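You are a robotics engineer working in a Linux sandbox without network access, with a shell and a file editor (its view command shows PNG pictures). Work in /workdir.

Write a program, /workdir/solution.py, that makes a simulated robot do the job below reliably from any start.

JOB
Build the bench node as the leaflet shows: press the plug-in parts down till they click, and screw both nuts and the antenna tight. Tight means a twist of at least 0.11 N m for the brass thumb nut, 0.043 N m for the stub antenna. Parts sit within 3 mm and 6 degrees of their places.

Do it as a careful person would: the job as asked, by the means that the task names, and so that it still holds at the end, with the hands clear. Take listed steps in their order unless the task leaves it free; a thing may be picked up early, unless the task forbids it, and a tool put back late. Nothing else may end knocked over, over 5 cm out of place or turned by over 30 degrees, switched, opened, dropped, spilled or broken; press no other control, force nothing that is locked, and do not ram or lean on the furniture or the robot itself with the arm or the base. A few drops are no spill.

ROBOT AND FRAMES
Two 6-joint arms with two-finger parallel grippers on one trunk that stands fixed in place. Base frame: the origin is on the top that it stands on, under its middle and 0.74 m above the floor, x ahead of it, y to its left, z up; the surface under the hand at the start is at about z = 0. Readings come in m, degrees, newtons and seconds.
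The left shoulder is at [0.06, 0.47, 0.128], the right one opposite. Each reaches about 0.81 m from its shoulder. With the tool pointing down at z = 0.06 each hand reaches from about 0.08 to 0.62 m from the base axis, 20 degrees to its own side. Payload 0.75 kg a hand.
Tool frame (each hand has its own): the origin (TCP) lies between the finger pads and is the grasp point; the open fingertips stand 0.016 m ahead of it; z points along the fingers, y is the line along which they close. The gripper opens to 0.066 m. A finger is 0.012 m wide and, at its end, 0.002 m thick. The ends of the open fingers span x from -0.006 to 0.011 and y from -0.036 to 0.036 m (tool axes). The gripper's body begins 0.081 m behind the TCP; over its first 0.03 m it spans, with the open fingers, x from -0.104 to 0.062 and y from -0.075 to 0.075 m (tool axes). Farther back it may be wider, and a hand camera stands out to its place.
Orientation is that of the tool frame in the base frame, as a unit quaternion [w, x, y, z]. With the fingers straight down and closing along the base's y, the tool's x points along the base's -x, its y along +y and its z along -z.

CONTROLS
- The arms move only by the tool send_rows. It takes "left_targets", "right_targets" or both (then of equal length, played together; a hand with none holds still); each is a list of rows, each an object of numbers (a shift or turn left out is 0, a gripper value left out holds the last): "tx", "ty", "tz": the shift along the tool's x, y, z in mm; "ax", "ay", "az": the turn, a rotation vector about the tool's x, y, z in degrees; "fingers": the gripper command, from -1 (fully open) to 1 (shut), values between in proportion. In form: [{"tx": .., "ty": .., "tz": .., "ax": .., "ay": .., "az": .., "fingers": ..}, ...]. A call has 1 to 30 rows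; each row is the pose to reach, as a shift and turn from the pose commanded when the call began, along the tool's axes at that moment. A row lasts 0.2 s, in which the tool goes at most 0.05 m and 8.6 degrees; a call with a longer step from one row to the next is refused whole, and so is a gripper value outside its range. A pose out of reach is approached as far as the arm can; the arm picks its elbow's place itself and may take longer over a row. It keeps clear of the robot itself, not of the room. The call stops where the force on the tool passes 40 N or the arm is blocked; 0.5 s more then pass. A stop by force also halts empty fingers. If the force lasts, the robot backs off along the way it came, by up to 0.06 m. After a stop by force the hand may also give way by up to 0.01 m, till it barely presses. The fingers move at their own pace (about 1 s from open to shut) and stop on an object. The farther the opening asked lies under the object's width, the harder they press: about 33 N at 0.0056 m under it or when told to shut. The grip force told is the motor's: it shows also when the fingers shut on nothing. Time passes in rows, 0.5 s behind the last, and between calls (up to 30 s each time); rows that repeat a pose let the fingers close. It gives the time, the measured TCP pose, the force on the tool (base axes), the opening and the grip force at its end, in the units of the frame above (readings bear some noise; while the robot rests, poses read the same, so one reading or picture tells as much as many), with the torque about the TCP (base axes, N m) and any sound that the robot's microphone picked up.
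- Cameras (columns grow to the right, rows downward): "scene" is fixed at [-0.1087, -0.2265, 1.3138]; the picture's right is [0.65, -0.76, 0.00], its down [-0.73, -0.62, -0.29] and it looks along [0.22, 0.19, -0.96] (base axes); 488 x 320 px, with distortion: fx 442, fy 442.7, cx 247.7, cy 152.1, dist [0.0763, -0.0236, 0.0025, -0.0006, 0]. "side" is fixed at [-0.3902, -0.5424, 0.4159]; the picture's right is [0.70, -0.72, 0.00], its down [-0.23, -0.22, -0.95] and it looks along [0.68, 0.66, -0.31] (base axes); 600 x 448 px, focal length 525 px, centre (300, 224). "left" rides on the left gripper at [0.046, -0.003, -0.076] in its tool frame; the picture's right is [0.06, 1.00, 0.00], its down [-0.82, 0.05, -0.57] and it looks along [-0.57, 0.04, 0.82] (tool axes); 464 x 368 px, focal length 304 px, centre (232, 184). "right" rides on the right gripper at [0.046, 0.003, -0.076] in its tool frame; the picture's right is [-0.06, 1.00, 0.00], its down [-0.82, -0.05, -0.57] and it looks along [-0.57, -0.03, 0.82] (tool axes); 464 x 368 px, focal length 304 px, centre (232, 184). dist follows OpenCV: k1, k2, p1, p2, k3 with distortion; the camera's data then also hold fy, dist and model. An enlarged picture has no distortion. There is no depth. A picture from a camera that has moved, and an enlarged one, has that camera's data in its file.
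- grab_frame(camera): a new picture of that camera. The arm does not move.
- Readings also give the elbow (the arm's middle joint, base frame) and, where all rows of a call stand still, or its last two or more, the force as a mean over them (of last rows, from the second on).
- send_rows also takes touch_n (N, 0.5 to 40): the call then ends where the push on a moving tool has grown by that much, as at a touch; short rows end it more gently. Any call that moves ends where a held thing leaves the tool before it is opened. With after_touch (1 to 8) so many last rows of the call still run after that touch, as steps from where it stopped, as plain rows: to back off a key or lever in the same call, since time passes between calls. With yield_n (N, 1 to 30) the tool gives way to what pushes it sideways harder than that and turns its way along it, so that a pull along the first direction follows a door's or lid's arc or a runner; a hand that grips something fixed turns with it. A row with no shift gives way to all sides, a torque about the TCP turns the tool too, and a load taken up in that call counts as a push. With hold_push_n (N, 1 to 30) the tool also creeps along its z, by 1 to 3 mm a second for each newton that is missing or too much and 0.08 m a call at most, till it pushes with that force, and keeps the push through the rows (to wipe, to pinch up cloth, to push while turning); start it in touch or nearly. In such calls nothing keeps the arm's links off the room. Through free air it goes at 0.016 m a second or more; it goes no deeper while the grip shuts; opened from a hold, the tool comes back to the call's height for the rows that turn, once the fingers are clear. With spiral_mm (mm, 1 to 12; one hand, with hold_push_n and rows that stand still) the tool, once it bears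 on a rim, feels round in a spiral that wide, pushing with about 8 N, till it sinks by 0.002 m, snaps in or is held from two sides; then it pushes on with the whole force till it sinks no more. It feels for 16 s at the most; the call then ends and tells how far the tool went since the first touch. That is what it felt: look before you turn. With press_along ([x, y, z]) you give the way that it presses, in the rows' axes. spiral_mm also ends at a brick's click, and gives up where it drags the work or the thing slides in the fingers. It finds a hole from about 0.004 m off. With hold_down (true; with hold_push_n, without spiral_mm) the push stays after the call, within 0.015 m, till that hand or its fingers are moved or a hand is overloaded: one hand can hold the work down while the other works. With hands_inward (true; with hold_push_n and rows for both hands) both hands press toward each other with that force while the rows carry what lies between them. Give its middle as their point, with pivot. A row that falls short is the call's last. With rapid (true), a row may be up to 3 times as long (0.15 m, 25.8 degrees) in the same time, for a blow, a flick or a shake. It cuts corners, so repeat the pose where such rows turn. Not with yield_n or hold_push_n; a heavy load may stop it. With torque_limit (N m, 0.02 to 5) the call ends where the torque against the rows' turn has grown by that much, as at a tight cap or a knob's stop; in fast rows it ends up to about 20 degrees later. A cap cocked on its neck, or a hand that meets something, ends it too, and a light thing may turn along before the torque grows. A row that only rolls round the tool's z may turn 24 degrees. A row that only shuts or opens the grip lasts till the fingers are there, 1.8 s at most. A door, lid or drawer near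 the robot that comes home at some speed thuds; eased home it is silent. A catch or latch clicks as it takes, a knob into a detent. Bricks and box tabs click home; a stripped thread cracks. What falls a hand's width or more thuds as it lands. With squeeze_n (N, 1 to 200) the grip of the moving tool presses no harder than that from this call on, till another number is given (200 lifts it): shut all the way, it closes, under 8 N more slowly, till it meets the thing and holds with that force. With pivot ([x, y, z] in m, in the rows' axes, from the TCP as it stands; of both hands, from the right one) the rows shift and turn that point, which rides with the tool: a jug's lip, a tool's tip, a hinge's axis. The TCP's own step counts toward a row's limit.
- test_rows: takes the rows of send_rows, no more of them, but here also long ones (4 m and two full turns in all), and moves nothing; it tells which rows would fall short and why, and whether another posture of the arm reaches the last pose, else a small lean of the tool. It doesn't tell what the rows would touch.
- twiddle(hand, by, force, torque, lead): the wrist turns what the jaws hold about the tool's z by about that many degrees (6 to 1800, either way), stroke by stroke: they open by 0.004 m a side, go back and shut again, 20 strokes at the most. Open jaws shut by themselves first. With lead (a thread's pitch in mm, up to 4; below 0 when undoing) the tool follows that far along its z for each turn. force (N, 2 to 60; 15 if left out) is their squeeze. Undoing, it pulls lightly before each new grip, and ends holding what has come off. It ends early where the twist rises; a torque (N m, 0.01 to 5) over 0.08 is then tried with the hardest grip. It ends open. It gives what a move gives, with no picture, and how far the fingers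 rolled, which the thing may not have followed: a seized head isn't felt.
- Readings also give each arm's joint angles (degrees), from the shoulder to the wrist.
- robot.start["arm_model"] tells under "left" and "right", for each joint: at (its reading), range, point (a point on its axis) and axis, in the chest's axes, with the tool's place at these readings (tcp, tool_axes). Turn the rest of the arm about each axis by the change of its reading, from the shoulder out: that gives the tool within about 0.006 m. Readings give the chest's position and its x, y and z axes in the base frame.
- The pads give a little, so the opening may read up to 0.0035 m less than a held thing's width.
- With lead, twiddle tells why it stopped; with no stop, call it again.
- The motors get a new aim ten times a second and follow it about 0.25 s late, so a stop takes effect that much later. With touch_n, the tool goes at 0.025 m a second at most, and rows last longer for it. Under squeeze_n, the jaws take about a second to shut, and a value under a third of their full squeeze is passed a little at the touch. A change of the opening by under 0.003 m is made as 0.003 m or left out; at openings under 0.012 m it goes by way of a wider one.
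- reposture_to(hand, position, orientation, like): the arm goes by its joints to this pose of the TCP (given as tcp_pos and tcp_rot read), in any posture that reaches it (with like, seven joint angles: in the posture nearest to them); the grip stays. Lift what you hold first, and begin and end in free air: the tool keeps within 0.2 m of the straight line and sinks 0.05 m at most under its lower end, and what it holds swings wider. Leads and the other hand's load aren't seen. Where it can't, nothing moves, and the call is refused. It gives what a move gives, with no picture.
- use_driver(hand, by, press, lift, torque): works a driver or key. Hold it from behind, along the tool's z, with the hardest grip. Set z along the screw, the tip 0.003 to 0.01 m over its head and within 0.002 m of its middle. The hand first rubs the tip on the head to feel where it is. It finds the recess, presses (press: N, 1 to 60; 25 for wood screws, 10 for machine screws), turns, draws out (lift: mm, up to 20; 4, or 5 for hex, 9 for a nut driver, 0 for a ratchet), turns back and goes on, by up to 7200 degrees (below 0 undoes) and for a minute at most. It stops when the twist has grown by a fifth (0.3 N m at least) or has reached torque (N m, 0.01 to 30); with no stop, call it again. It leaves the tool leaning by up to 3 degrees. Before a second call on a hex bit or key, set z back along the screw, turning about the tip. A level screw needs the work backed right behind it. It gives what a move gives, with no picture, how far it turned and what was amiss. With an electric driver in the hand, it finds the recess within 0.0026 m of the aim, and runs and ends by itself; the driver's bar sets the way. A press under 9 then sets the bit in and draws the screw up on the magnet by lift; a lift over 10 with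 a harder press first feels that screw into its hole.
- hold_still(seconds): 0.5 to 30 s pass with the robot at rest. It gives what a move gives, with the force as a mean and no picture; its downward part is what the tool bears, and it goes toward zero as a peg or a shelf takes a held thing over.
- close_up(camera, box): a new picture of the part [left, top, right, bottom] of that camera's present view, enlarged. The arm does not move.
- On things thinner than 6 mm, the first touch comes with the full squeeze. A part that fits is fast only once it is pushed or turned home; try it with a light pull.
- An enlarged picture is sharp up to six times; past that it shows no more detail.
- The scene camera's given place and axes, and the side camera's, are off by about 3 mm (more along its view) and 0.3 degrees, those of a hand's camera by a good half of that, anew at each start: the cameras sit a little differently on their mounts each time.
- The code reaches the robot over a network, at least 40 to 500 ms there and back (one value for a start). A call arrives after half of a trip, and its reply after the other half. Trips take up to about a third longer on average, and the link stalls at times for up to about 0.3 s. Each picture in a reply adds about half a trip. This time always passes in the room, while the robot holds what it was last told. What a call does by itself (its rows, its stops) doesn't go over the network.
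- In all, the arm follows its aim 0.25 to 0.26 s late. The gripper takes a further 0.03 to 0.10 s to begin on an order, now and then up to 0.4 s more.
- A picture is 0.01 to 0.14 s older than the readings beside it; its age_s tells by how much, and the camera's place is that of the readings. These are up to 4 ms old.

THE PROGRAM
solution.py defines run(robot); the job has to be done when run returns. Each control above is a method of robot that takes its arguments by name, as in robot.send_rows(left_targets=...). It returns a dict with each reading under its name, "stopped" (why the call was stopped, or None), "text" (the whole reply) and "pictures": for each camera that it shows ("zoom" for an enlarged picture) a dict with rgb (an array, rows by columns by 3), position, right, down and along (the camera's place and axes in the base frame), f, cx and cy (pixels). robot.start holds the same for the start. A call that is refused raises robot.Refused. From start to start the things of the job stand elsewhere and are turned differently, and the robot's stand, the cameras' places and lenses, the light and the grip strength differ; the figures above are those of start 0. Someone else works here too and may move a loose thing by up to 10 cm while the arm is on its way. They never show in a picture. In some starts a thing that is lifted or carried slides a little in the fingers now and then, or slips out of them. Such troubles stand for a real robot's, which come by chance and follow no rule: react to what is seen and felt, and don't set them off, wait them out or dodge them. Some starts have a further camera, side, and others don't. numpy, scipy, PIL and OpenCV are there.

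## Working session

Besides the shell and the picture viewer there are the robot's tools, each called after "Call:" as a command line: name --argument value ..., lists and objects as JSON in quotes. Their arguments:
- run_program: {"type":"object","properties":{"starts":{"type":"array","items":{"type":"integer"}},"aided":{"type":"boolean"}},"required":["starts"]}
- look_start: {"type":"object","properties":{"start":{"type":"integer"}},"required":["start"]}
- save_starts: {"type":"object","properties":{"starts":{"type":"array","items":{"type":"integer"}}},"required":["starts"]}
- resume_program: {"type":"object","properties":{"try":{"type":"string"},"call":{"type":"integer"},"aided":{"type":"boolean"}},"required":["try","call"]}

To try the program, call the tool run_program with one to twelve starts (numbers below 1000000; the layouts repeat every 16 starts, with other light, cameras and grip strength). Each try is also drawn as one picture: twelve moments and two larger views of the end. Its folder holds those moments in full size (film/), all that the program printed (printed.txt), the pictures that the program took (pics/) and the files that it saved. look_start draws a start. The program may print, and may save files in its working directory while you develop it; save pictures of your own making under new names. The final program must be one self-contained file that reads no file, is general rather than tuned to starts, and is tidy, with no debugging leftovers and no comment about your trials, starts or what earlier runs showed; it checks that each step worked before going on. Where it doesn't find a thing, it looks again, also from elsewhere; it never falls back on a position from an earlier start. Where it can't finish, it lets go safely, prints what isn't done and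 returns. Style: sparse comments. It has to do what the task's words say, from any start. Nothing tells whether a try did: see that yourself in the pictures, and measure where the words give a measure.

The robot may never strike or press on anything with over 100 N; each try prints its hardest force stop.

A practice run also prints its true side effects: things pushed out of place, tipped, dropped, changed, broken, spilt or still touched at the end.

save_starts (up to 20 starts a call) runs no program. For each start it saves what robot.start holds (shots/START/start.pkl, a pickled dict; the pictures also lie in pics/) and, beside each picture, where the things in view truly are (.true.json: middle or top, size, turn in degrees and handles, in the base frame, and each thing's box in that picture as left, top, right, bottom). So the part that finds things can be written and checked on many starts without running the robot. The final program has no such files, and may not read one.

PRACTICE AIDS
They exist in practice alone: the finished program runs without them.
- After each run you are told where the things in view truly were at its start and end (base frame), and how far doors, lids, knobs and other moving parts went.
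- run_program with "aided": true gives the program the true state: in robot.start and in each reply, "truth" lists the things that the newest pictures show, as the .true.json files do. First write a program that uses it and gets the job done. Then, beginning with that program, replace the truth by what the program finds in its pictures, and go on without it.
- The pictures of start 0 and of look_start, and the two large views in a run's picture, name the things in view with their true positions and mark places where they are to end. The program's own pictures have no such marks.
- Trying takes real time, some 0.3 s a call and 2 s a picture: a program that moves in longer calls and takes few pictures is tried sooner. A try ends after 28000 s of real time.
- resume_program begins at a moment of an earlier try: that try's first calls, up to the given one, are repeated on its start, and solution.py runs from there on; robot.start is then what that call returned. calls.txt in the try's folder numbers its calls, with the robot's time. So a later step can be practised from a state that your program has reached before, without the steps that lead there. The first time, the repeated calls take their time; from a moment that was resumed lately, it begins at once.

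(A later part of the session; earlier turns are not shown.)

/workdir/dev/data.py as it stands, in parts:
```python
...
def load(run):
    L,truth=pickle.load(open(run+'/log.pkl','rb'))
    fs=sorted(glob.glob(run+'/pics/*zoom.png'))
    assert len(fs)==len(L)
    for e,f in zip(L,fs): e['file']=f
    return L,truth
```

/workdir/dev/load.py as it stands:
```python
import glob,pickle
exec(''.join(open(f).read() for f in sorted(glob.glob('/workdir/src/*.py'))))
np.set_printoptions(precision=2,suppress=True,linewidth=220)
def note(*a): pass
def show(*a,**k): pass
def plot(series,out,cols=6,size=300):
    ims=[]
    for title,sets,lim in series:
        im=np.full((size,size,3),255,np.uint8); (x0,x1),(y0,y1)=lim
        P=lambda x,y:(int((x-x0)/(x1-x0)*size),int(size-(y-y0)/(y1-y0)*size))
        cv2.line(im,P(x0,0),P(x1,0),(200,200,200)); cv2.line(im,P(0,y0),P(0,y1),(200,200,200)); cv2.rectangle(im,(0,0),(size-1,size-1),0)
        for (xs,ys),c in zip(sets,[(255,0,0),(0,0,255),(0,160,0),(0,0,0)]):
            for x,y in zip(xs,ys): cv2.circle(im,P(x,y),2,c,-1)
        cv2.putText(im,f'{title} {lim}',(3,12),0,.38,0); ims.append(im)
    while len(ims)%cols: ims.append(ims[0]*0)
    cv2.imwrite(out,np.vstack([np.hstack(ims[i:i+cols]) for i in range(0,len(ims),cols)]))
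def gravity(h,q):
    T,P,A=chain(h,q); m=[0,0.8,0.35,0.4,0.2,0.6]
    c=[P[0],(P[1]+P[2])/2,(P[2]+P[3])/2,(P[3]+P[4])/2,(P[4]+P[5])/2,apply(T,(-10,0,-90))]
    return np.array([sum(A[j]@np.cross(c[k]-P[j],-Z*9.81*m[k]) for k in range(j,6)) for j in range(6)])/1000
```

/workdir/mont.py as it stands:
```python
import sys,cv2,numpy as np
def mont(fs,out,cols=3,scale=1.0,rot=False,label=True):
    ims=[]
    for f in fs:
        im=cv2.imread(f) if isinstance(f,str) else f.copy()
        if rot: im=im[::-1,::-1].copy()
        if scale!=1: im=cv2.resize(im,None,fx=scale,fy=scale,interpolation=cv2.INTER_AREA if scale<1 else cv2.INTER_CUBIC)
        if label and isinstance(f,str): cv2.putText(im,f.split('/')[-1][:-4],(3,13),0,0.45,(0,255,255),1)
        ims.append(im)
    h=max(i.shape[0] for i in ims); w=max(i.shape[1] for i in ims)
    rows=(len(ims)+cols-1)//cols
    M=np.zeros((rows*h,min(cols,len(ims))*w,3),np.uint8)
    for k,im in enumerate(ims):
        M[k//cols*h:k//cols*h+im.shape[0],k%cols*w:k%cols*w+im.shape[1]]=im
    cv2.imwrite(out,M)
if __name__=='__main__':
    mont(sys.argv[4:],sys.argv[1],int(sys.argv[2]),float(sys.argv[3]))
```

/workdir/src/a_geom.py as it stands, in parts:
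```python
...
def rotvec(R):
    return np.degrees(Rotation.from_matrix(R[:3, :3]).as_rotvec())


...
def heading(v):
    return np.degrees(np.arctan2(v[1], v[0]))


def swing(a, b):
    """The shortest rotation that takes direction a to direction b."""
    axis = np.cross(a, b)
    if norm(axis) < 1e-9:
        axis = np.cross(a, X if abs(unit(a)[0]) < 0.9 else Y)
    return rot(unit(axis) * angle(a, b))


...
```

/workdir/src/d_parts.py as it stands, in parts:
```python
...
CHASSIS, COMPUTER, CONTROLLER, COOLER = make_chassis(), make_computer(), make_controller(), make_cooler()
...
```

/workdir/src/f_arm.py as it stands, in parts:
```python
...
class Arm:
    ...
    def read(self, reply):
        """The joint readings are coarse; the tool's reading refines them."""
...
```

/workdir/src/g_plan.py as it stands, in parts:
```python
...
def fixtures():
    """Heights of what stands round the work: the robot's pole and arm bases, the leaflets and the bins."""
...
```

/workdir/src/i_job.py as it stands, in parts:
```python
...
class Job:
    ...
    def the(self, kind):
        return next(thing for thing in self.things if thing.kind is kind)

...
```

View /tmp/a.png

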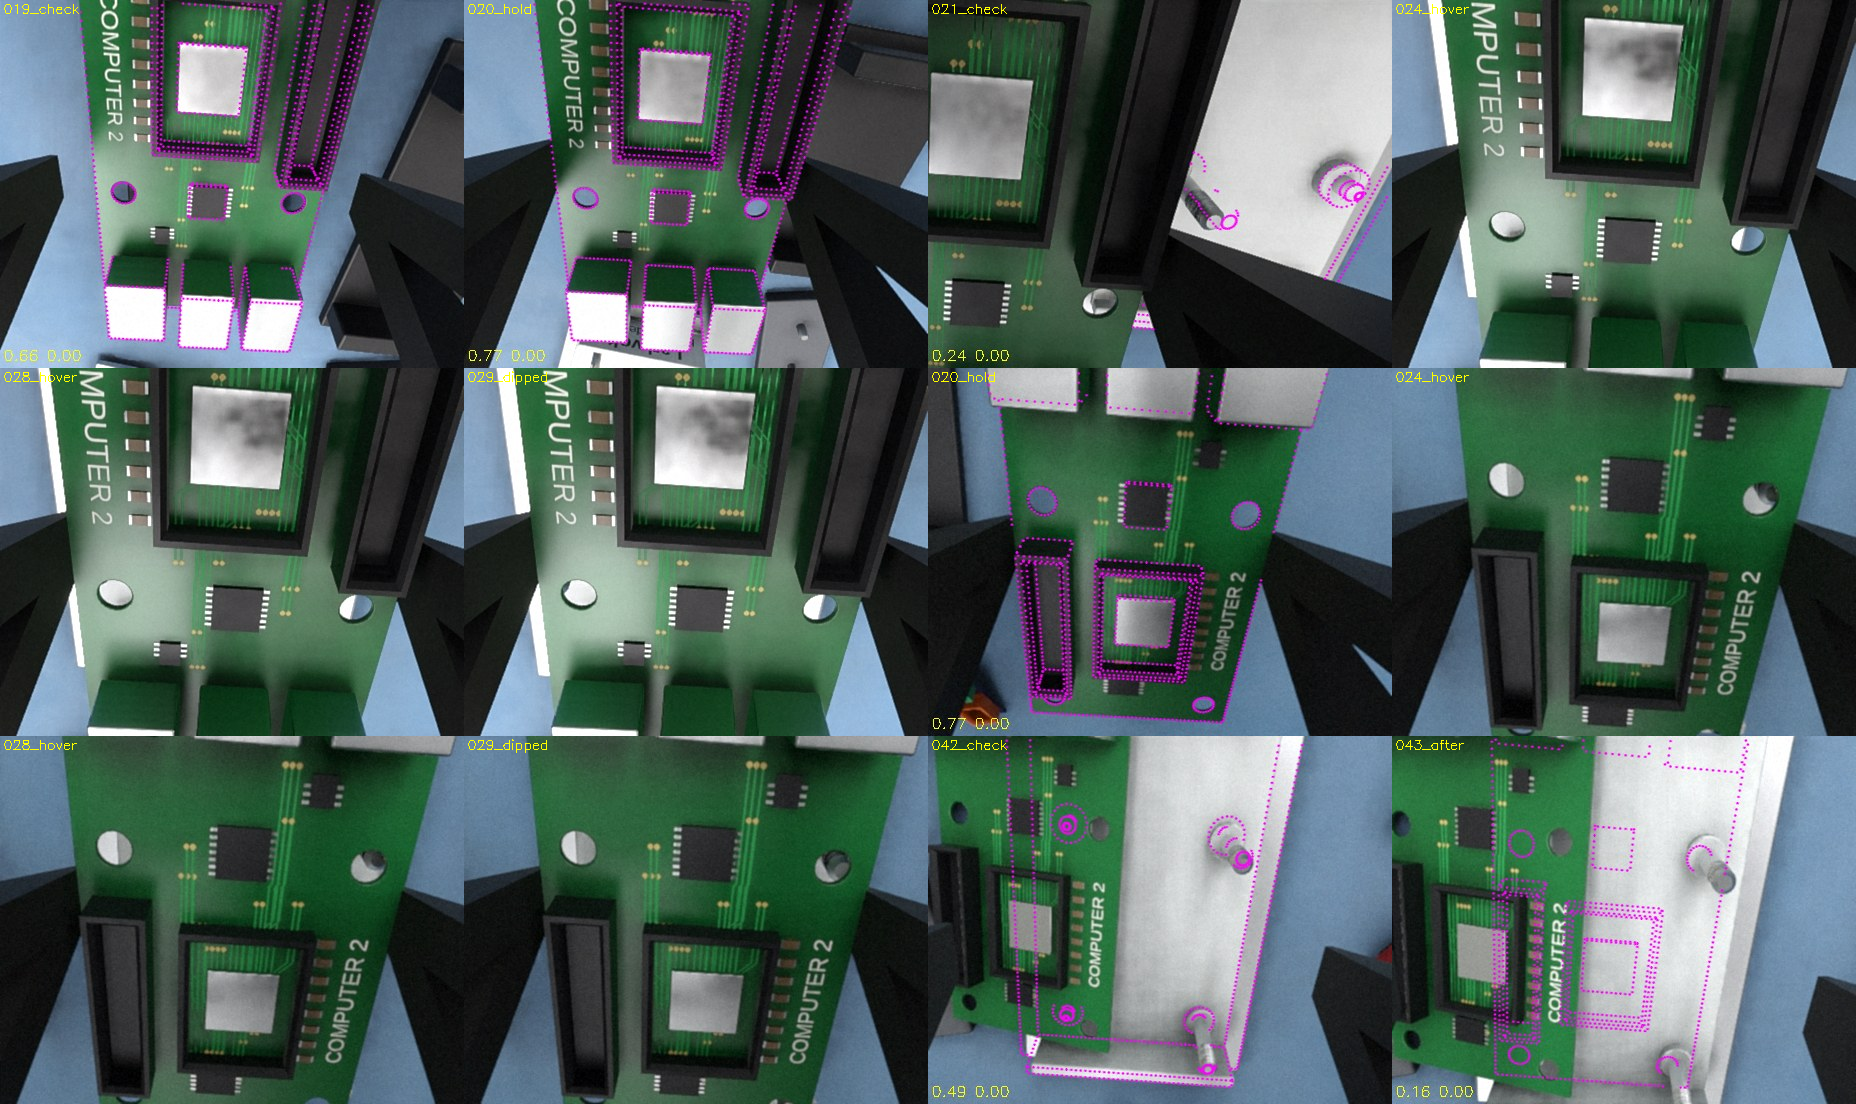

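```bash
cd /workdir && sed -n '/===== computer/,/===== cooler/p' runs/016_start8/log.txt | grep poise | cut -c1-100 | sed -n 5,26p; awk '$1>=72 && $1<=103' runs/016_start8/trace.txt | sed 's/ st .*//' | cut -c1-170
```

```text
[71 181s c5]    poise 0 [ 1.24 -1.41] 3.93 0.92
[72 182s c5]    poise 1 [1.33 0.3 ] 2.13 0.19
[73 183s c5]    poise 2 [1.19 0.05] 2.39 0.17
[74 184s c5]    poise 3 [-0.41  2.04] 10.61 1.02
[75 186s c5]    poise 4 [-0.51 -0.45] -0.93 0.16
[76 187s c5]    poise 5 [ 0.06 -2.89] 3.34 0.13
[77 189s c5]    poise 6 [-0.28 -1.72] -0.17 0.36
[78 190s c5]    poise 7 [-0.56 -0.2 ] 1.98 0.30
[79 191s c5]    poise 8 [-0.15 -0.31] -0.66 0.50
[80 193s c5]    poise 9 [0.   1.24] 3.02 0.31
[81 194s c5]    poise 10 [-0.31 -0.19] 1.03 0.14
[89 200s c5]    poise 0 [-0.01 -1.6 ] 3.45 0.49
[90 201s c5]    poise 1 [ 0.04 -0.5 ] -0.09 0.68
[91 203s c5]    poise 2 [ 0.27 -0.59] 2.23 0.42
[92 204s c5]    poise 3 [ 0.44 -0.28] 2.61 0.25
[93 205s c5]    poise 4 [ 1.12 -1.58] 4.06 0.50
[94 206s c5]    poise 5 [ 0.79 -0.9 ] 2.14 0.54
[95 207s c5]    poise 6 [ 0.22 -1.02] 1.30 0.63
[96 208s c5]    poise 7 [ 0.09 -0.88] 1.24 0.64
[97 209s c5]    poise 8 [-0.4   0.25] 0.69 0.51
[98 211s c5]    poise 9 [-0.29 -0.86] 0.85 0.69
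[99 212s c5]    poise 10 [-0.   -0.28] 3.29 0.37
72 l d [ 0.15 -1.05  2.25 -0.19 -2.09 -0.02] way [ 1 -1  1 -1 -1  0] err [-0.17  0.05 -0.03  0.07  0.04  0.  ] mm [-1.41 -0.3  -0.39]
73 l d [0.14 0.   0.   0.   0.   0.  ] way [1 0 0 0 0 0] err [-0.11 -0.08  0.1  -0.02 -0.02  0.01] mm [-1.2  -0.2   0.25]
74 l d [ 0.12  0.   -0.09  0.    0.    0.  ] way [ 1  0 -1  0  0  0] err [ 0.02 -0.11 -1.34 -0.11  0.46  0.02] mm [ 0.68 -2.93  8.19]
75 l d [ 0.    0.13  1.36  0.05 -0.47 -0.03] way [ 0  1  1  1 -1  0] err [ 0.11 -0.32  1.28 -0.14 -0.89  0.15] mm [ 0.35  0.92 -3.48]
76 l d [-0.06 -0.3  -0.1   0.    0.    0.  ] way [-1 -1 -1  0  0  0] err [ 0.04 -0.52  0.87  0.09  0.08 -0.01] mm [-0.01  2.78  0.67]
77 l d [-0.08  0.57 -0.97  0.    0.    0.  ] way [-1  1 -1  0  0  0] err [ 0.01  0.14  0.28  0.2   0.2  -0.09] mm [ 0.22  2.08 -2.9 ]
78 l d [-0.08  0.   -0.55  0.    0.    0.  ] way [-1  0 -1  0  0  0] err [ 0.06  0.88 -1.57  0.    1.18 -0.04] mm [ 0.59  0.3  -0.77]
79 l d [-0.06  0.    0.    0.    0.    0.  ] way [-1  0  0  0  0  0] err [ 0.03  0.04  0.44 -0.01 -0.27 -0.01] mm [ 0.07  0.65 -2.74]
80 l d [-0.02 -0.28 -0.09  0.    0.    0.  ] way [ 0 -1 -1  0  0  0] err [ 0.   -0.15  0.17 -0.1  -0.43 -0.08] mm [ 0.04 -1.25  0.67]
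81 l d [ 0.04 -0.16  0.43  0.    0.    0.  ] way [ 1 -1  1  0  0  0] err [ 0.06 -0.32  0.9  -0.09 -0.66  0.17] mm [ 0.21  0.35 -1.45]
83 l d [0.   0.41 0.   0.   0.   0.  ] way [0 1 0 0 0 0] err [ 0.08 -0.34  0.28 -0.   -0.11  0.14] mm [0.7  0.32 1.97]
84 l d [0.  0.2 0.  0.  0.  0. ] way [0 1 0 0 0 0] err [-0.   -0.27  0.09 -0.   -0.03 -0.  ] mm [ 0.05 -0.15  2.23]
85 l d [0.   0.22 0.   0.   0.   0.  ] way [0 1 0 0 0 0] err [-0.01 -0.17 -0.09  0.07  0.04 -0.  ] mm [ 0.29 -0.32  2.15]
88 l d [-0.16 -0.88  0.61  0.09 -0.42 -0.25] way [-1 -1  1  1 -1 -1] err [-0.   -0.13  0.55  0.14 -0.22  0.06] mm [ 0.18  1.06 -1.63]
90 l d [-0.05  0.36 -0.53  0.    0.    0.  ] way [-1  1 -1  0  0  0] err [-0.01  0.18  0.16  0.07  0.01 -0.09] mm [-0.11  0.87 -2.73]
91 l d [ 0.   -0.18 -0.17  0.    0.    0.  ] way [ 0 -1 -1  0  0  0] err [-0.02 -0.22  0.47 -0.   -0.19 -0.01] mm [-0.39  0.6  -0.3 ]
92 l d [ 0.    0.   -0.22  0.    0.    0.  ] way [ 0  0 -1  0  0  0] err [-0.   -0.13  0.4  -0.06 -0.2  -0.  ] mm [-0.37  0.4  -0.76]
93 l d [ 0.03  0.   -0.13  0.    0.    0.  ] way [ 0  0 -1  0  0  0] err [-0.06 -0.1   0.06 -0.01  0.44 -0.  ] mm [-1.1   1.44  0.61]
94 l d [ 0.06  0.47 -0.62  0.    0.    0.  ] way [ 1  1 -1  0  0  0] err [ 0.01 -0.26  0.59 -0.12 -0.15 -0.21] mm [-0.71  1.01 -0.46]
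95 l d [ 0.05  0.15 -0.37  0.    0.    0.  ] way [ 1  1 -1  0  0  0] err [ 0.01 -0.06  0.37 -0.01 -0.01  0.02] mm [-0.27  1.17 -1.34]
96 l d [ 0.    0.   -0.36  0.    0.    0.  ] way [ 0  0 -1  0  0  0] err [ 0.01  0.04  0.29 -0.01  0.01 -0.04] mm [-0.22  1.11 -1.97]
97 l d [ 0.   0.  -0.3  0.   0.   0. ] way [ 0  0 -1  0  0  0] err [ 0.01  0.25 -0.08  0.02 -0.03  0.  ] mm [ 0.16 -0.01 -2.08]
98 l d [-0.03 -0.24  0.12  0.    0.    0.  ] way [ 0 -1  1  0  0  0] err [ 0.01  0.08  0.17  0.12  0.07 -0.04] mm [ 0.24  1.1  -1.77]
99 l d [-0.05  0.   -0.26  0.    0.    0.  ] way [-1  0 -1  0  0  0] err [ 0.04 -0.03 -0.16 -0.09  0.19  0.15] mm [0.02 0.08 1.15]
101 l d [0.   0.41 0.   0.   0.   0.  ] way [0 1 0 0 0 0] err [-0.05 -0.05  0.03  0.1  -0.2  -0.09] mm [ 0.04 -0.74  0.38]
102 l d [0.   0.25 0.   0.   0.   0.  ] way [0 1 0 0 0 0] err [ 0.01 -0.32  0.16 -0.02 -0.2   0.  ] mm [ 0.17 -0.61  2.46]
103 l d [0.   0.24 0.   0.   0.   0.  ] way [0 1 0 0 0 0] err [-0.   -0.28  0.05 -0.01 -0.09 -0.  ] mm [ 0.07 -0.54  2.56]
```

```bash
cd /workdir && sed -n '/===== computer/,/===== three/p' runs/016_start1/log.txt | grep -v -E "poise|hold |pick miss|checkpoint|push" | cut -c1-150 | awk '/===== cooler/{f=1} f' | cut -c1-190 | sed 's/ sup / /; s/ len [0-9]*//' | awk '/===== controller/{g=1} g' | head -90
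```

```text
[300 504s c10] ===== controller board
[300 504s c10] plan controller board left final False cost 0.98 3.91 lean 24.55 24.00 w 31
[303 512s c10] #92 check controller board 0.79 d [-0.21  0.2  -0.03] [-0.12 -0.18  0.02]
[305 514s c10] #93 check controller board 0.82 d [ 0.26 -0.36  0.19] [-0.1   0.06 -0.02]
[310 522s c10] gripped controller board 29.50 31 29.90 force [ 0.36 -0.19  4.98] moved [-0.03  0.21 -0.26]
[317 533s c10] put [-0.12  0.81  0.7 ] [-0.7  0.6  8.5]
[318 534s c10] put [-0.08  0.82  0.7 ] [-0.2  3.9 11.2]
[322 541s c10] #96 check controller board 0.77 d [-0.78  0.27 -0.6 ] [-0.42  0.02  0.95]
[322 541s c10] plan controller board left final True cost 0.69 0.83 lean 25.19 15.16 w 25
[326 556s c10] #97 check controller board 0.84 d [-0.34 -0.2  -0.51] [-0.12  0.64  0.13]
[328 558s c10] #98 check controller board 0.87 d [ 0.12 -0.11  0.14] [0.01 0.04 0.03]
[333 566s c10] gripped controller board 23.80 25 30.20 force [ 1.44 -2.11  4.79] moved [ 0.09 -0.78  1.35]
[337 574s c10] sight_base views 1
[338 574s c10] #100 check chassis 0.69 d [-0.08 -0.15 -1.48] [ 0.   -0.17 -0.53]
[350 590s c11] hover [-0.01  0.06  2.78] [-0.19  0.17  0.08] [ 1.5 -5.9 -2.6]
[352 592s c11] dip [ 0.31 -0.78  0.39] [0.6 1.1 2.5]
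[353 593s c11] dip [ 0.54 -0.73 -1.67] [ 1.2 -3.5  1.7]
[354 594s c11] dip [ 0.45 -0.66 -2.06] [-1.4  2.3  1. ]
[356 594s c11] dipped [ 0.34 -0.69 -2.26] [-1.4  2.3  1. ]
[357 596s c11] down 2.40 [ 0.35 -0.79  2.79] [-3.9  9.8 -1. ]
[358 598s c11] down -1.00 [-0.23 -0.88  1.47] [-0.1  0.6  7.2]
[367 608s c11] #109 check chassis 0.87 d [ 1.03 -2.38 -3.02] [0.23 0.09 0.48]
[368 608s c11] #110 after controller board 0.92 d [-0.15  2.13  4.34] [-0.29 -0.23 -0.14]
[369 610s c11] ===== nut
[369 610s c11] plan nut right final True cost 0.00 0.00 lean 0.00 0.08 w 20
[372 619s c11] #111 check nut 0.94 d [1.03 0.46 0.15] [-0.05  0.   -0.31]
[374 622s c11] #112 check nut 0.93 d [ 0.03 -0.01  0.16] [-0.17  0.4   0.34]
[382 633s c11] gripped nut 18.70 20 30.50 force [-0.49 -0.8   0.94] moved [-2.73 -2.3  -0.81]
[386 640s c11] sight_base views 1
[387 640s c11] #114 check chassis 0.65 d [-0.11  0.02 -0.93] [-0.11 -0.    0.02]
[391 644s c12] #116 check chassis 0.54 d [ 0.41 -0.07 -0.79] [0.02 0.07 0.01]
[402 657s c12] hover [ 1.65 -0.33  4.41] [ 0.58 -0.44 -0.16] [-1.9 -1.2 14.8]
[404 659s c12] dip [ 1.55 -0.38  3.86] [-2.2  1.  16.1]
[405 660s c12] dip [ 1.54 -0.37  3.79] [-2.7  0.5 15.6]
[406 662s c12] dip [ 1.39 -0.39  3.11] [-3.8 -1.  15.1]
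[408 662s c12] dipped [ 1.39 -0.39  3.11] [-3.8 -1.  15.1]
[411 716s c12]   reply twiddle stopped: the force on the tool changed by as much as was asked; the commanded pose is now the measured one | fingers ro
[411 716s c12] twiddle [ 0.9  -0.54  7.18] [0.8 1.  2.4] the force on the tool changed by as much as was asked; the commanded pose is now the measured
[412 716s c12] #122 twiddled nut 0.18 d [-0.07 -0.88  1.54] [-0.06 -0.06 -0.  ]
[416 721s c12] #123 check chassis 0.73 d [-1.34  0.14 -2.55] [-0.09  0.03 -1.35]
[417 721s c12] #124 after nut 0.14 d [-0.29  0.25 -0.21] [-0.03 -0.31  0.42]
[418 723s c12] ===== nut
[418 723s c12] plan nut right final True cost 0.00 0.00 lean 0.00 0.13 w 20
[420 725s c12] #125 check nut 0.94 d [ 1.57  0.53 -0.29] [ 0.05  0.01 -0.58]
[422 728s c12] #126 check nut 0.93 d [-0.15  0.33  0.07] [-0.61 -0.22  0.25]
[427 736s c12] gripped nut 18.70 20 29.90 force [ 0.04 -0.27  6.33] moved [-0.34 -0.04  0.64]
[431 742s c12] sight_base views 1
[432 742s c12] #128 check chassis 0.84 d [ 2.92  0.65 -1.03] [-0.04  0.31 -0.07]
[436 747s c12] #130 check chassis 0.82 d [0.52 0.94 0.29] [ 0.03 -0.01  0.53]
[447 760s c12] hover [2.28 0.95 1.11] [ 0.68  0.07 -0.02] [-3.4  3.1  8.6]
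[449 762s c12] dip [2.3  1.   0.68] [-6.  -1.1 12.5]
[450 763s c12] dip [2.28 0.94 0.67] [-5.1  1.1 14.4]
[451 764s c12] dip [2.2  1.   0.73] [-5.5 -1.8 12.5]
[453 764s c13] dipped [2.2  1.   0.73] [-5.5 -1.8 12.5]
[456 850s c13]   reply twiddle fingers rolled: 313.0 | strokes: 5 | stopped: the grip shut on nothing
[456 850s c13] twiddle [-2.49 -8.09 29.92] [0.32 0.83 0.74] the grip shut on nothing [ 60.02  22.4   89.3   -0.86  67.91 -80.08]
[457 850s c13] #136 twiddled nut 0.00 d [0. 0. 0.] [0. 0. 0.]
[461 856s c13] #137 check chassis 0.26 d [ 0.12  0.15 -0.  ] [ 0.01 -0.01  0.31]
[462 856s c13] #138 after nut 0.34 d [0.29 0.34 1.44] [-0.45 -0.09  0.05]
[463 858s c13] ===== three-pole plug
```

```bash
cd /workdir && cat >> dev/load.py <<'E'
def state(path):
    ALL=[k for k in list(globals().values()) if isinstance(k,Kind)]
    class U(pickle.Unpickler):
        def persistent_load(s,i):
            return None if i=='robot' else globals()[i[6:]] if i.startswith('class ') else next(k for k in ALL if k.name==i)
    job,n=U(open(path,'rb')).load(); job.ground=fixtures(); return job
E
python3 - <<'E'
exec(open('/workdir/dev/load.py').read())
for s,ks in ((1,(0,1,2,3,4,5,'t5',6,'t6',7)),(5,(0,1,2,3,4,5)),(8,(0,1))):
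  for k in ks:
    j=state(f'runs/016_start{s}/state_{k}.pkl'); T=j.the(CHASSIS).T; print(s,k,T[:3,3],rotvec(swing(Z,T[:3,2])),round(heading(T[:3,0]),1),j.working.side,j.working.q)
E
grep -h "reply" runs/016_start1/log.txt | cut -c1-420; cd runs/016_start1/dbg; python3 ../../../mont.py /tmp/a.png 4 1 1{00,09,10,14,16,18,20,22,23,30,32,36}*.jpg
```

```text
1 0 [255.61 -96.15  -1.47] [-0.42 -0.26  0.  ] 98.2 left [-60.15  38.43  49.91  23.29  88.   100.19]
1 1 [255.09 -95.59  -1.33] [-0.35 -0.05  0.  ] 98.2 right [ 62.81  21.01  91.49  -1.39  70.77 -38.09]
1 2 [256.3  -97.09   0.69] [-0.17 -0.45  0.  ] 98.2 right [  62.06   13.6   101.09   -2.42   63.41 -128.5 ]
1 3 [255.22 -96.06  -1.  ] [ 0.06 -0.38  0.  ] 98.2 right [ 57.71  13.89 101.48  -2.68  63.87 -42.78]
1 4 [255.25 -96.25  -1.08] [-0.16  0.04  0.  ] 98.2 right [56.62 31.81 73.41  6.5  86.2  35.6 ]
1 5 [256.22 -98.69  -5.58] [ 0.07 -0.03  0.  ] 98.2 left [-70.5   43.31  48.26  -3.5   73.24  12.99]
1 t5 [256.49 -98.77  -7.3 ] [-0.02  0.03  0.  ] 98.2 right [ 56.93  15.09 103.65  -1.89  60.07 -43.71]
1 6 [255.14 -98.67  -9.85] [-0.11  0.07  0.  ] 96.9 right [ 56.87  13.21  97.69  -2.61  69.38 -13.28]
1 t6 [258.46 -97.08 -10.58] [-0.12  0.36  0.  ] 97.3 right [ 61.37  23.19  92.58  -1.03  62.87 -39.2 ]
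1 7 [258.46 -97.08 -10.58] [-0.12  0.36  0.  ] 97.3 right [ 59.62  20.61  83.98  -1.45  74.58 -79.96]
5 0 [223.1  -34.38  -1.15] [-0.13 -0.26  0.  ] -94.8 left [-72.42  17.08  85.6  -23.31  77.51 -85.7 ]
5 1 [222.75 -35.03  -2.91] [ 0.07 -0.16  0.  ] -94.8 left [-72.57  37.29  64.29   0.33  75.99  23.39]
5 2 [222.04 -33.15  -1.12] [0.14 0.24 0.  ] -94.8 left [-72.54  34.53  67.09   2.92  78.67 -66.73]
5 3 [223.65 -33.94  -1.83] [ 0.13 -0.03  0.  ] -94.8 right [72.76 31.3  67.3   1.51 80.   -7.59]
5 4 [223.85 -32.97  -1.98] [ 0.19 -0.26  0.  ] -94.7 right [71.22 19.75 86.39  1.32 72.41 -8.79]
5 5 [222.45 -34.59  -3.13] [ 0.08 -0.26  0.  ] -94.7 left [-71.73  34.73  63.18   1.36  81.17  24.59]
8 0 [230.47 -88.9   -1.41] [-0.21 -0.52  0.  ] -93.7 right [ 45.51 -12.82 122.4   20.89  88.53  38.3 ]
8 1 [230.47 -88.9   -1.41] [-0.21 -0.52  0.  ] -93.7 left [ -73.92   51.34   32.88    0.78   89.01 -162.71]
[411 716s c12]   reply twiddle stopped: the force on the tool changed by as much as was asked; the commanded pose is now the measured one | fingers rolled: 381.0 | strokes: 4
[456 850s c13]   reply twiddle fingers rolled: 313.0 | strokes: 5 | stopped: the grip shut on nothing
[532 964s c14]   reply send_rows stopped in row 5 (right hand): the force on the tool passed its limit at 40 N (the readings are from after the stop); the commanded pose is now the measured one
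    raise Trouble(self.reply["stopped"] or "a pose was out of reach")
```

View /tmp/a.png

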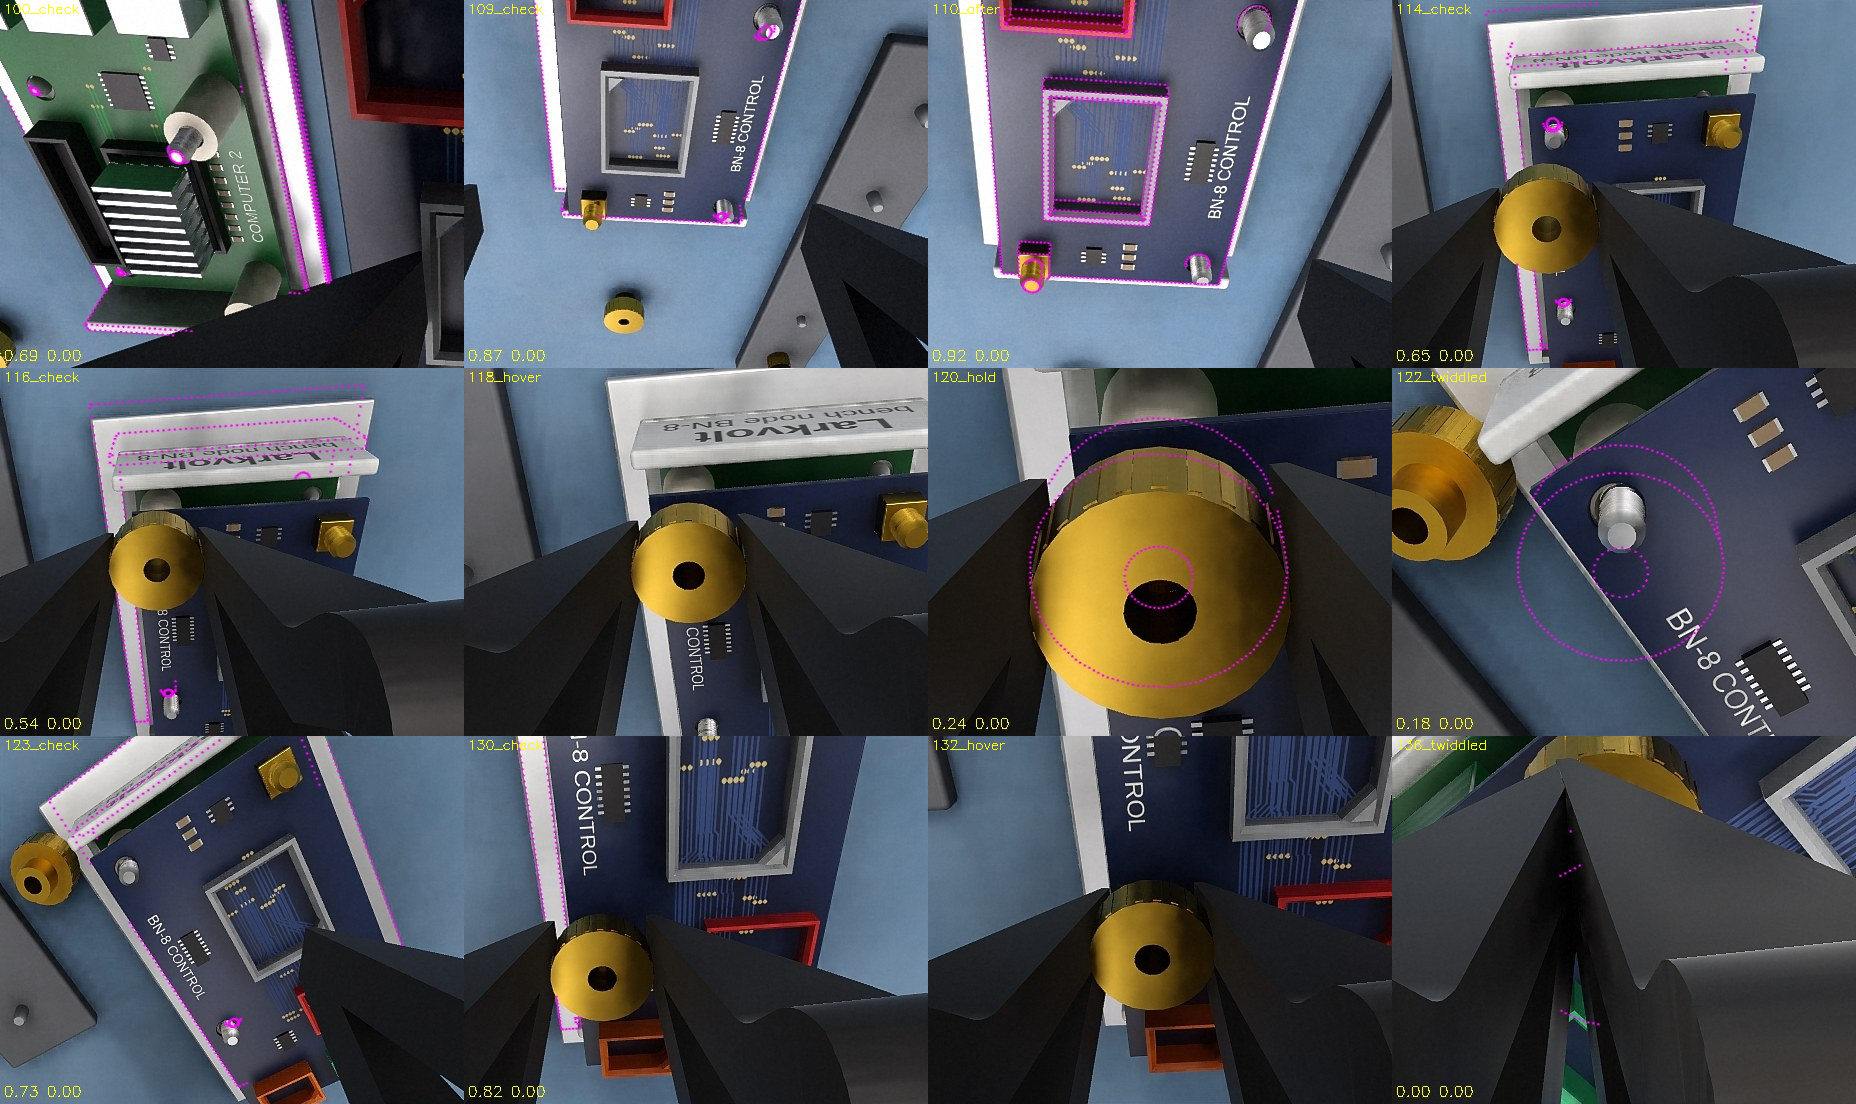

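```bash
cd /workdir && sed -n '/===== spacer/,/===== controller/p' runs/016_start5/log.txt | grep -v -E "pick miss|checkpoint|push|sight_base" | sed 's/ sup / /; s/ len [0-9]*//; s/ c[0-9]*\]/]/' | cut -c1-130 | head -42;  sed -n '/===== cooler/,/===== spacer/p' runs/016_start1/log.txt | grep -E "hover|dip|down|push|after|reply" | cut -c1-110
```

```text
[151 267s] ===== spacer
[151 267s] plan spacer right final True cost 0.14 0.03 lean 0.00 0.28 w 12
[154 276s] #47 check spacer 0.95 d [ 3.   -1.22  0.82] [ 0.07 -0.35 -0.26]
[156 278s] #48 check spacer 0.95 d [ 0.19  0.2  -0.47] [-0.01  0.02  0.11]
[157 280s]    poise 0 [1.12 3.4 ] 5.77 0.58
[158 281s]    poise 1 [1.04 0.35] 0.97 0.21
[159 282s]    poise 2 [-0.27  0.15] 1.70 0.20
[161 285s] gripped spacer 10.20 12 28.60 force [-1.47 -1.49  1.63] moved [-0.59 -0.29 -0.24]
[163 287s] #49 hold spacer 0.83 d [ 0.4  -0.01  0.04] [-0.43 -0.08 -0.07]
[166 292s] #50 check chassis 0.77 d [ 1.73 -0.81 -0.7 ] [-0.01 -0.21 -0.08]
[167 292s] #51 hold spacer 0.86 d [ 0.07  0.   -0.06] [ 0.04  0.05 -0.07]
[170 296s] #52 check chassis 0.78 d [-0.13  0.17  0.36] [-0.05  0.03 -0.  ]
[171 296s] #53 hold spacer 0.80 d [0.01 0.   0.  ] [ 0.06  0.06 -0.06]
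[171 296s]    poise 0 [-0.46  1.52] 5.03 0.50
[172 297s]    poise 1 [0.33 0.28] 3.62 0.42
[173 298s]    poise 2 [0.35 0.16] 3.55 0.41
[173 298s] hover [-0.39 -0.22  3.55] [-0.01 -0.37 -0.06] [-0.3 -4.2  0.5]
[175 300s] dip [-1.28 -0.14  1.36] [-2.2 -7.2  2.1]
[176 302s] dip [-1.35 -0.15  1.46] [-1.4 -5.1  4.1]
[177 303s] dip [-1.41 -0.16  1.46] [ 0.  -2.7  8.6]
[179 303s] #56 hold spacer 0.81 d [ 0.   -0.   -0.01] [ 0.08  0.01 -0.06]
[179 303s] dipped [-1.41 -0.14  1.47] [ 0.  -2.7  8.6]
[180 305s] down 19.10 [-3.92  0.14 29.41] [ 0.8  2.9 17.6]
[184 307s] #59 hold spacer 0.79 d [ 0.13  0.01 -0.57] [ 0.18  6.11 -0.04]
[189 314s] #60 check chassis 0.79 d [-0.1  -0.14 -0.38] [ 0.05 -0.09  0.09]
[190 314s] #61 after spacer 0.24 d [-0.16 -0.03 -2.53] [ 0.04 -0.32  0.01]
[191 316s] ===== spacer
[191 316s] plan spacer right final True cost 0.00 0.00 lean 0.00 0.13 w 12
[193 320s] #62 check spacer 0.92 d [ 2.42 -1.09  0.54] [-0.18 -0.35  0.2 ]
[195 322s] #63 check spacer 0.90 d [ 0.14 -0.11 -0.34] [ 0.05 -0.03  0.23]
[196 324s]    poise 0 [1.55 1.53] 6.23 0.49
[197 325s]    poise 1 [0.9  0.05] 2.24 1.11
[198 327s]    poise 2 [-0.5   0.39] 2.65 0.26
[200 330s] gripped spacer 10.60 12 29.10 force [0.23 0.17 1.52] moved [-0.8   0.95  1.57]
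[202 332s] #64 hold spacer 0.80 d [ 0.34 -0.01 -0.01] [-0.03  0.03 -0.04]
[205 336s] #65 check chassis 0.86 d [-0.06  0.4   0.13] [ 0.11 -0.34  0.14]
[206 336s] #66 hold spacer 0.85 d [ 0.18 -0.01 -0.27] [ 0.04  0.12 -0.05]
[209 341s] #67 check chassis 0.85 d [0.14 0.38 0.26] [-0.05  0.03 -0.07]
[210 341s] #68 hold spacer 0.79 d [ 0.04  0.02 -0.08] [-0.08 -0.07 -0.05]
[210 341s]    poise 0 [0.57 0.64] 3.76 0.29
[211 342s]    poise 1 [-0.1   0.63] 1.95 0.38
[212 343s]    poise 2 [-0.31  0.04] 1.97 0.37
[159 308s c7] hover [ 0.59 -0.55  1.77] [ 0.28 -0.04  0.23] [ 3.3  4.8 -1. ]
[161 309s c7] dip [-0.56 -0.01 -2.17] [0.7 0.6 4.2]
[162 310s c7] dip [-0.56 -0.01 -2.17] [ 0.2 -1.1  5.7]
[163 312s c7] dip [-0.63 -0.07 -2.25] [ 0.69 -0.43  6.57]
[165 312s c7] dipped [-0.65 -0.17 -2.16] [ 0.69 -0.43  6.57]
[166 313s c7] down -1.00 [-0.4  -0.21  0.88] [-1.9 -4.3  8.4]
[168 316s c7] push 6 [-0.27 -0.39  0.94] [-0.32 -0.31  8.45]
[169 318s c7] push 10 [-0.26 -0.36  0.87] [ 0.41  2.2  11.57]
[170 319s c7] push 14 [-0.41 -0.44  0.78] [ 2.18  5.39 16.16]
[171 321s c7] push 18 [-0.47 -0.31  0.83] [ 2.17  5.5  20.34]
[172 323s c7] push 22 [-0.53 -0.25  0.87] [ 2.74  6.76 25.31]
[173 325s c7] push 26 [-0.57 -0.24  0.86] [ 3.47  7.37 26.02]
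[174 327s c7] push 30 [-0.59 -0.21  0.81] [ 4.11  7.87 30.02]
[175 329s c7] push 34 [-0.65 -0.12  0.89] [ 4.11  9.53 35.02]
[178 331s c7] push 0 [-0.55 -0.15  1.11] [-0.06 -0.14  3.61]
[183 336s c8] #56 after cooler sup 0.94 len 310 d [-0.28 -0.39  0.73] [-0.14  1.42 -0.21]
```

```bash
cd /workdir && sed -n '/===== nut/,$p' runs/016_start5/log.txt | grep -v -E "poise|pick miss|checkpoint|sight_base|\] dip |hold |push [0-9]" | sed 's/ sup / /; s/ len [0-9]*//; s/ c[0-9]*\]/]/' | cut -c1-170 | head -100
```

```text
[312 450s] ===== nut
[312 450s] plan nut right final True cost 0.00 0.03 lean 0.00 0.27 w 20
[316 462s] #103 check nut 0.88 d [ 2.19 -0.29 -1.33] [-0.11 -0.34 -0.  ]
[318 464s] #104 check nut 0.89 d [-0.06 -0.07  0.71] [ 0.01 -0.01 -0.21]
[326 475s] gripped nut 18.90 20 29.10 force [-1.47 -1.41  1.05] moved [-0.86 -2.56 -0.99]
[332 487s] #106 check chassis 0.82 d [0.92 0.55 1.83] [ 0.3  -0.08 -0.03]
[336 490s] #108 check chassis 0.79 d [0.16 0.1  0.22] [ 0.03 -0.03 -0.05]
[340 494s] hover [-0.64 -0.15  2.15] [0.17 0.17 0.04] [ 0.1 -1.5 -3.4]
[346 498s] dipped [-1.31 -0.92 -0.32] [-2.2 -4.8  1.8]
[349 560s]   reply twiddle fingers rolled: 340.0 | strokes: 3
[349 560s] twiddle [ 0.29 -0.83  5.5 ] [ 1.43  4.5  -0.52] None [ 72.08  33.51  72.82   2.79  74.63 152.11]
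[350 560s] #114 twiddled nut 0.94 d [-1.15  1.1  -0.21] [ 0.67 -0.08 -0.  ]
[351 643s]   reply twiddle fingers rolled: 540.0 | strokes: 4
[351 643s] twiddle [ 3.77 -3.2   7.34] [ 1.86  4.98 -0.09] None [ 71.97  32.11  74.91   3.51  73.31 160.82]
[352 643s] #115 twiddled nut 0.19 d [-0.26  1.04  2.25] [-0.24 -0.01 -0.  ]
[353 694s]   reply twiddle fingers rolled: 50.0 | strokes: 2 | stopped: the grip shut on nothing
[353 694s] twiddle [-0.36 -1.4  13.8 ] [0.84 0.55 1.43] the grip shut on nothing [  71.69   32.17   73.52    4.1    74.03 -140.09]
[354 694s] #116 twiddled nut 0.18 d [-0.5   1.3   0.45] [-0.07 -0.07 -0.  ]
[358 699s] #117 check chassis 0.36 d [-1.35  1.15  0.3 ] [0.13 0.   0.09]
[359 699s] #118 after nut 0.15 d [ 0.01  0.11 -0.82] [ 0.08  0.06 -0.23]
[360 701s] ===== nut
[360 701s] plan nut right final True cost 0.00 0.00 lean 0.00 0.56 w 20
[364 719s] #119 check nut 0.89 d [2.33 0.72 1.01] [-0.21  0.04  0.29]
[366 721s] #120 check nut 0.91 d [ 0.07  0.03 -0.62] [ 0.23 -0.03 -0.31]
[371 729s] gripped nut 17.60 20 29.40 force [0.44 0.32 3.84] moved [-0.1  -0.14  0.81]
[376 735s] #122 check chassis 0.65 d [-0.85  0.85  0.01] [ 0.   -0.02  0.08]
[380 739s] #124 check chassis 0.69 d [-0.11  0.14 -0.2 ] [-0.   -0.02  0.35]
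[384 743s] hover [-0.01  0.05  1.84] [ 0.   -0.04 -0.13] [-0.1 -0.9  1.1]
[388 744s] dipped [ 0.5   0.13 -2.67] [0.7 0.7 1.2]
[391 785s]   reply twiddle fingers rolled: 200.0 | strokes: 2 | stopped: the grip shut on nothing
[391 785s] twiddle [ 2.14 -1.14  7.09] [1.07 2.82 1.06] the grip shut on nothing [ 71.42  23.01  90.51   1.11  67.91 -29.8 ]
[392 785s] #130 twiddled nut 0.29 d [-0.58 -0.23 -0.41] [ 0.06 -0.08  0.  ]
[396 791s] #131 check chassis 0.32 d [0.05 0.45 0.14] [-0.03 -0.07  0.33]
[397 791s] #132 after nut 0.09 d [-0.13  0.    2.57] [ 0.04 -0.13  0.05]
[398 792s] ===== three-pole plug
[398 792s] plan three-pole plug right final False cost 0.03 6.02 lean 0.25 0.00 w 16.60
[400 798s] #133 check three-pole plug 0.92 d [ 0.25  0.5  -0.62] [ 0.28 -0.32  0.08]
[402 800s] #134 check three-pole plug 0.92 d [-0.2   0.1  -1.12] [-0.32  0.31  0.  ]
[408 808s] gripped three-pole plug 16.00 16.60 28.60 force [-2.5  -2.89  4.65] moved [-0.74 -1.56 -0.27]
[416 823s] put [ -2.81  -4.26 -16.88] [-1.9 -6.1 25.9]
[420 828s] #137 check three-pole plug 0.14 d [-6.69  5.76  0.75] [-0.    0.12  6.1 ]
[420 828s] plan three-pole plug right final False cost 0.84 3.55 lean 30.00 60.00 w 16.60
[423 839s] #138 check three-pole plug 0.24 d [-9.    8.8  -0.03] [-0.03 -0.07  1.01]
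[426 845s] relocated three-pole plug [324.15  21.63  17.49]
[429 853s] #139 first three-pole plug 0.47 d [1.83 0.54 0.88] [  -0.      0.04 -179.93]
[429 853s] plan three-pole plug left final False cost 1.22 2.23 lean 44.98 45.00 w 16.60
[433 868s] #140 check three-pole plug 0.50 d [-0.4   0.44 -1.21] [ 0.43  0.08 -0.49]
[437 877s] relocated three-pole plug [324.15  21.63  17.49]
[440 885s] #141 first three-pole plug 0.43 d [ 1.67 -0.02  0.72] [ -0.03  -0.03 179.96]
[440 885s] plan three-pole plug left final False cost 1.22 2.23 lean 44.99 45.00 w 16.60
[444 900s] #142 check three-pole plug 0.49 d [-0.26  1.43 -0.26] [-0.18 -0.08 -0.13]
[448 909s] relocated three-pole plug [324.15  21.63  17.49]
[451 917s] #143 first three-pole plug 0.51 d [0.84 2.45 1.28] [-0.03 -0.14  1.48]
[451 917s] plan three-pole plug right final False cost 1.04 2.35 lean 44.93 45.00 w 16.60
[455 930s] #144 check three-pole plug 0.43 d [ 0.64 -1.04  4.63] [ 0.03 -0.2  -1.87]
[458 937s] relocated three-pole plug [324.15  21.63  17.49]
[461 945s] #145 first three-pole plug 0.53 d [1.11 2.64 1.28] [-0.06 -0.07  0.53]
[461 945s] plan three-pole plug right final False cost 1.04 2.35 lean 44.92 45.00 w 16.60
[465 958s] #146 check three-pole plug 0.42 d [ 0.41 -2.66  5.27] [0.02 0.06 0.35]
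[468 964s] relocated three-pole plug [324.15  21.63  17.49]
[471 972s] #147 first three-pole plug 0.44 d [1.6  0.05 0.7 ] [ -0.    -0.03 179.93]
[472 974s] ===== four-pole plug
[472 974s] plan four-pole plug right final False cost 0.85 7.13 lean 29.86 30.00 w 21.60
[476 987s] #148 check four-pole plug 0.85 d [ 0.48 -0.75 -1.97] [-0.49 -0.44 -0.06]
[478 989s] #149 check four-pole plug 0.83 d [-0.05  0.2  -0.27] [ 0.01 -0.09 -0.05]
[484 996s] gripped four-pole plug 20.80 21.60 29.20 force [-0.71 -3.16  1.21] moved [-0.68 -1.15 -0.95]
[493 1014s] put [-0.35  0.84 -0.79] [0.1 0.4 6.9]
[497 1019s] #152 check four-pole plug 0.83 d [ 0.14 -0.64  1.35] [0.39 0.18 0.16]
[497 1019s] plan four-pole plug right final False cost 1.44 2.66 lean 45.43 45.00 w 21.60
[500 1029s] #153 check four-pole plug 0.91 d [ 0.21 -0.92 -0.55] [-0.45 -0.22  0.12]
[502 1031s] #154 check four-pole plug 0.86 d [ 0.41 -0.1   0.17] [ 0.13 -0.17 -0.09]
[507 1038s] gripped four-pole plug 20.80 21.60 29.10 force [-0.41 -0.31  4.75] moved [ 0.1  -0.27 -0.24]
[514 1052s] put [-0.73 -0.08 -0.13] [-4.5 -3.1  4.6]
[518 1057s] #157 check four-pole plug 0.84 d [ 1.03 -0.    0.81] [-0.51 -0.25 -0.31]
[518 1057s] plan four-pole plug right final True cost 0.00 0.00 lean 0.57 0.58 w 21.60
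[521 1066s] #158 check four-pole plug 0.79 d [ 0.25 -0.06 -0.14] [0.45 0.3  0.03]
[523 1068s] #159 check four-pole plug 0.86 d [-0.19  0.04 -0.18] [-0.14 -0.34 -0.03]
[528 1074s] gripped four-pole plug 20.80 21.60 29.50 force [0.67 0.83 2.52] moved [-0.08 -0.15  0.7 ]
[533 1080s] #161 check controller board 0.33 d [-0.48 -1.06  3.08] [ 0.82 -0.21 -1.29]
[537 1085s] #163 check controller board 0.27 d [-0.48 -0.11  0.21] [-0.04  0.05  0.43]
[541 1088s] hover [-0.65  0.12  2.91] [ 0.54 -0.03 -0.19] [-1.  -4.4  0.5]
[547 1092s] dipped [-0.58  0.16 -1.61] [-0.4 -3.5  3.4]
[548 1095s] down -1.00 [-0.94  0.37  5.26] [2.2 3.7 4.2]
[564 1117s] #171 check controller board 0.34 d [-0.4   0.08  0.89] [-0.06 -0.16 -1.33]
[565 1117s] #172 after four-pole plug 0.23 d [ 0.28 -0.05  3.61] [ 1.34  0.22 -0.9 ]
[566 1118s] ===== radio
[566 1118s] plan radio right final True cost 0.12 0.63 lean 15.00 15.38 w 16
[568 1122s] #173 check radio 0.91 d [ 2.06 -1.38 -2.7 ] [-0.09 -0.17  0.64]
[570 1125s] #174 check radio 0.86 d [-0.23  0.17  0.23] [-0.42 -0.24 -0.08]
[576 1132s] gripped radio 15.00 16 28.80 force [0.88 0.49 5.33] moved [ 0.22 -0.74  0.32]
[582 1143s] #176 check controller board 0.31 d [ 0.16  1.98 -1.03] [-0.08  0.09  0.26]
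[586 1148s] #178 check controller board 0.26 d [ 0.07 -0.01  0.03] [-0.05  0.01  0.59]
[588 1149s] hover [-0.54  0.3   2.04] [ 0.07 -0.07  0.25] [-1.5 -5.3 -0.4]
[594 1153s] dipped [-1.08  0.58 -0.42] [-1.1 -2.6  3.4]
[595 1155s] down -1.00 [-2.03  1.18  3.95] [-1.  -0.7 15.8]
[611 1177s] #186 check controller board 0.19 d [ 0.97  0.98 -1.31] [-0.   -0.01  0.19]
[612 1177s] #187 after radio 0.32 d [-0.06  0.53  1.82] [-0.83 -0.06 -3.51]
[613 1178s] ===== fan
[613 1178s] plan fan left final True cost 0.66 1.73 lean 29.87 29.56 w 36
[617 1191s] #188 check fan 0.90 d [-0.69 -0.02 -0.91] [-0.16  0.05  0.09]
```

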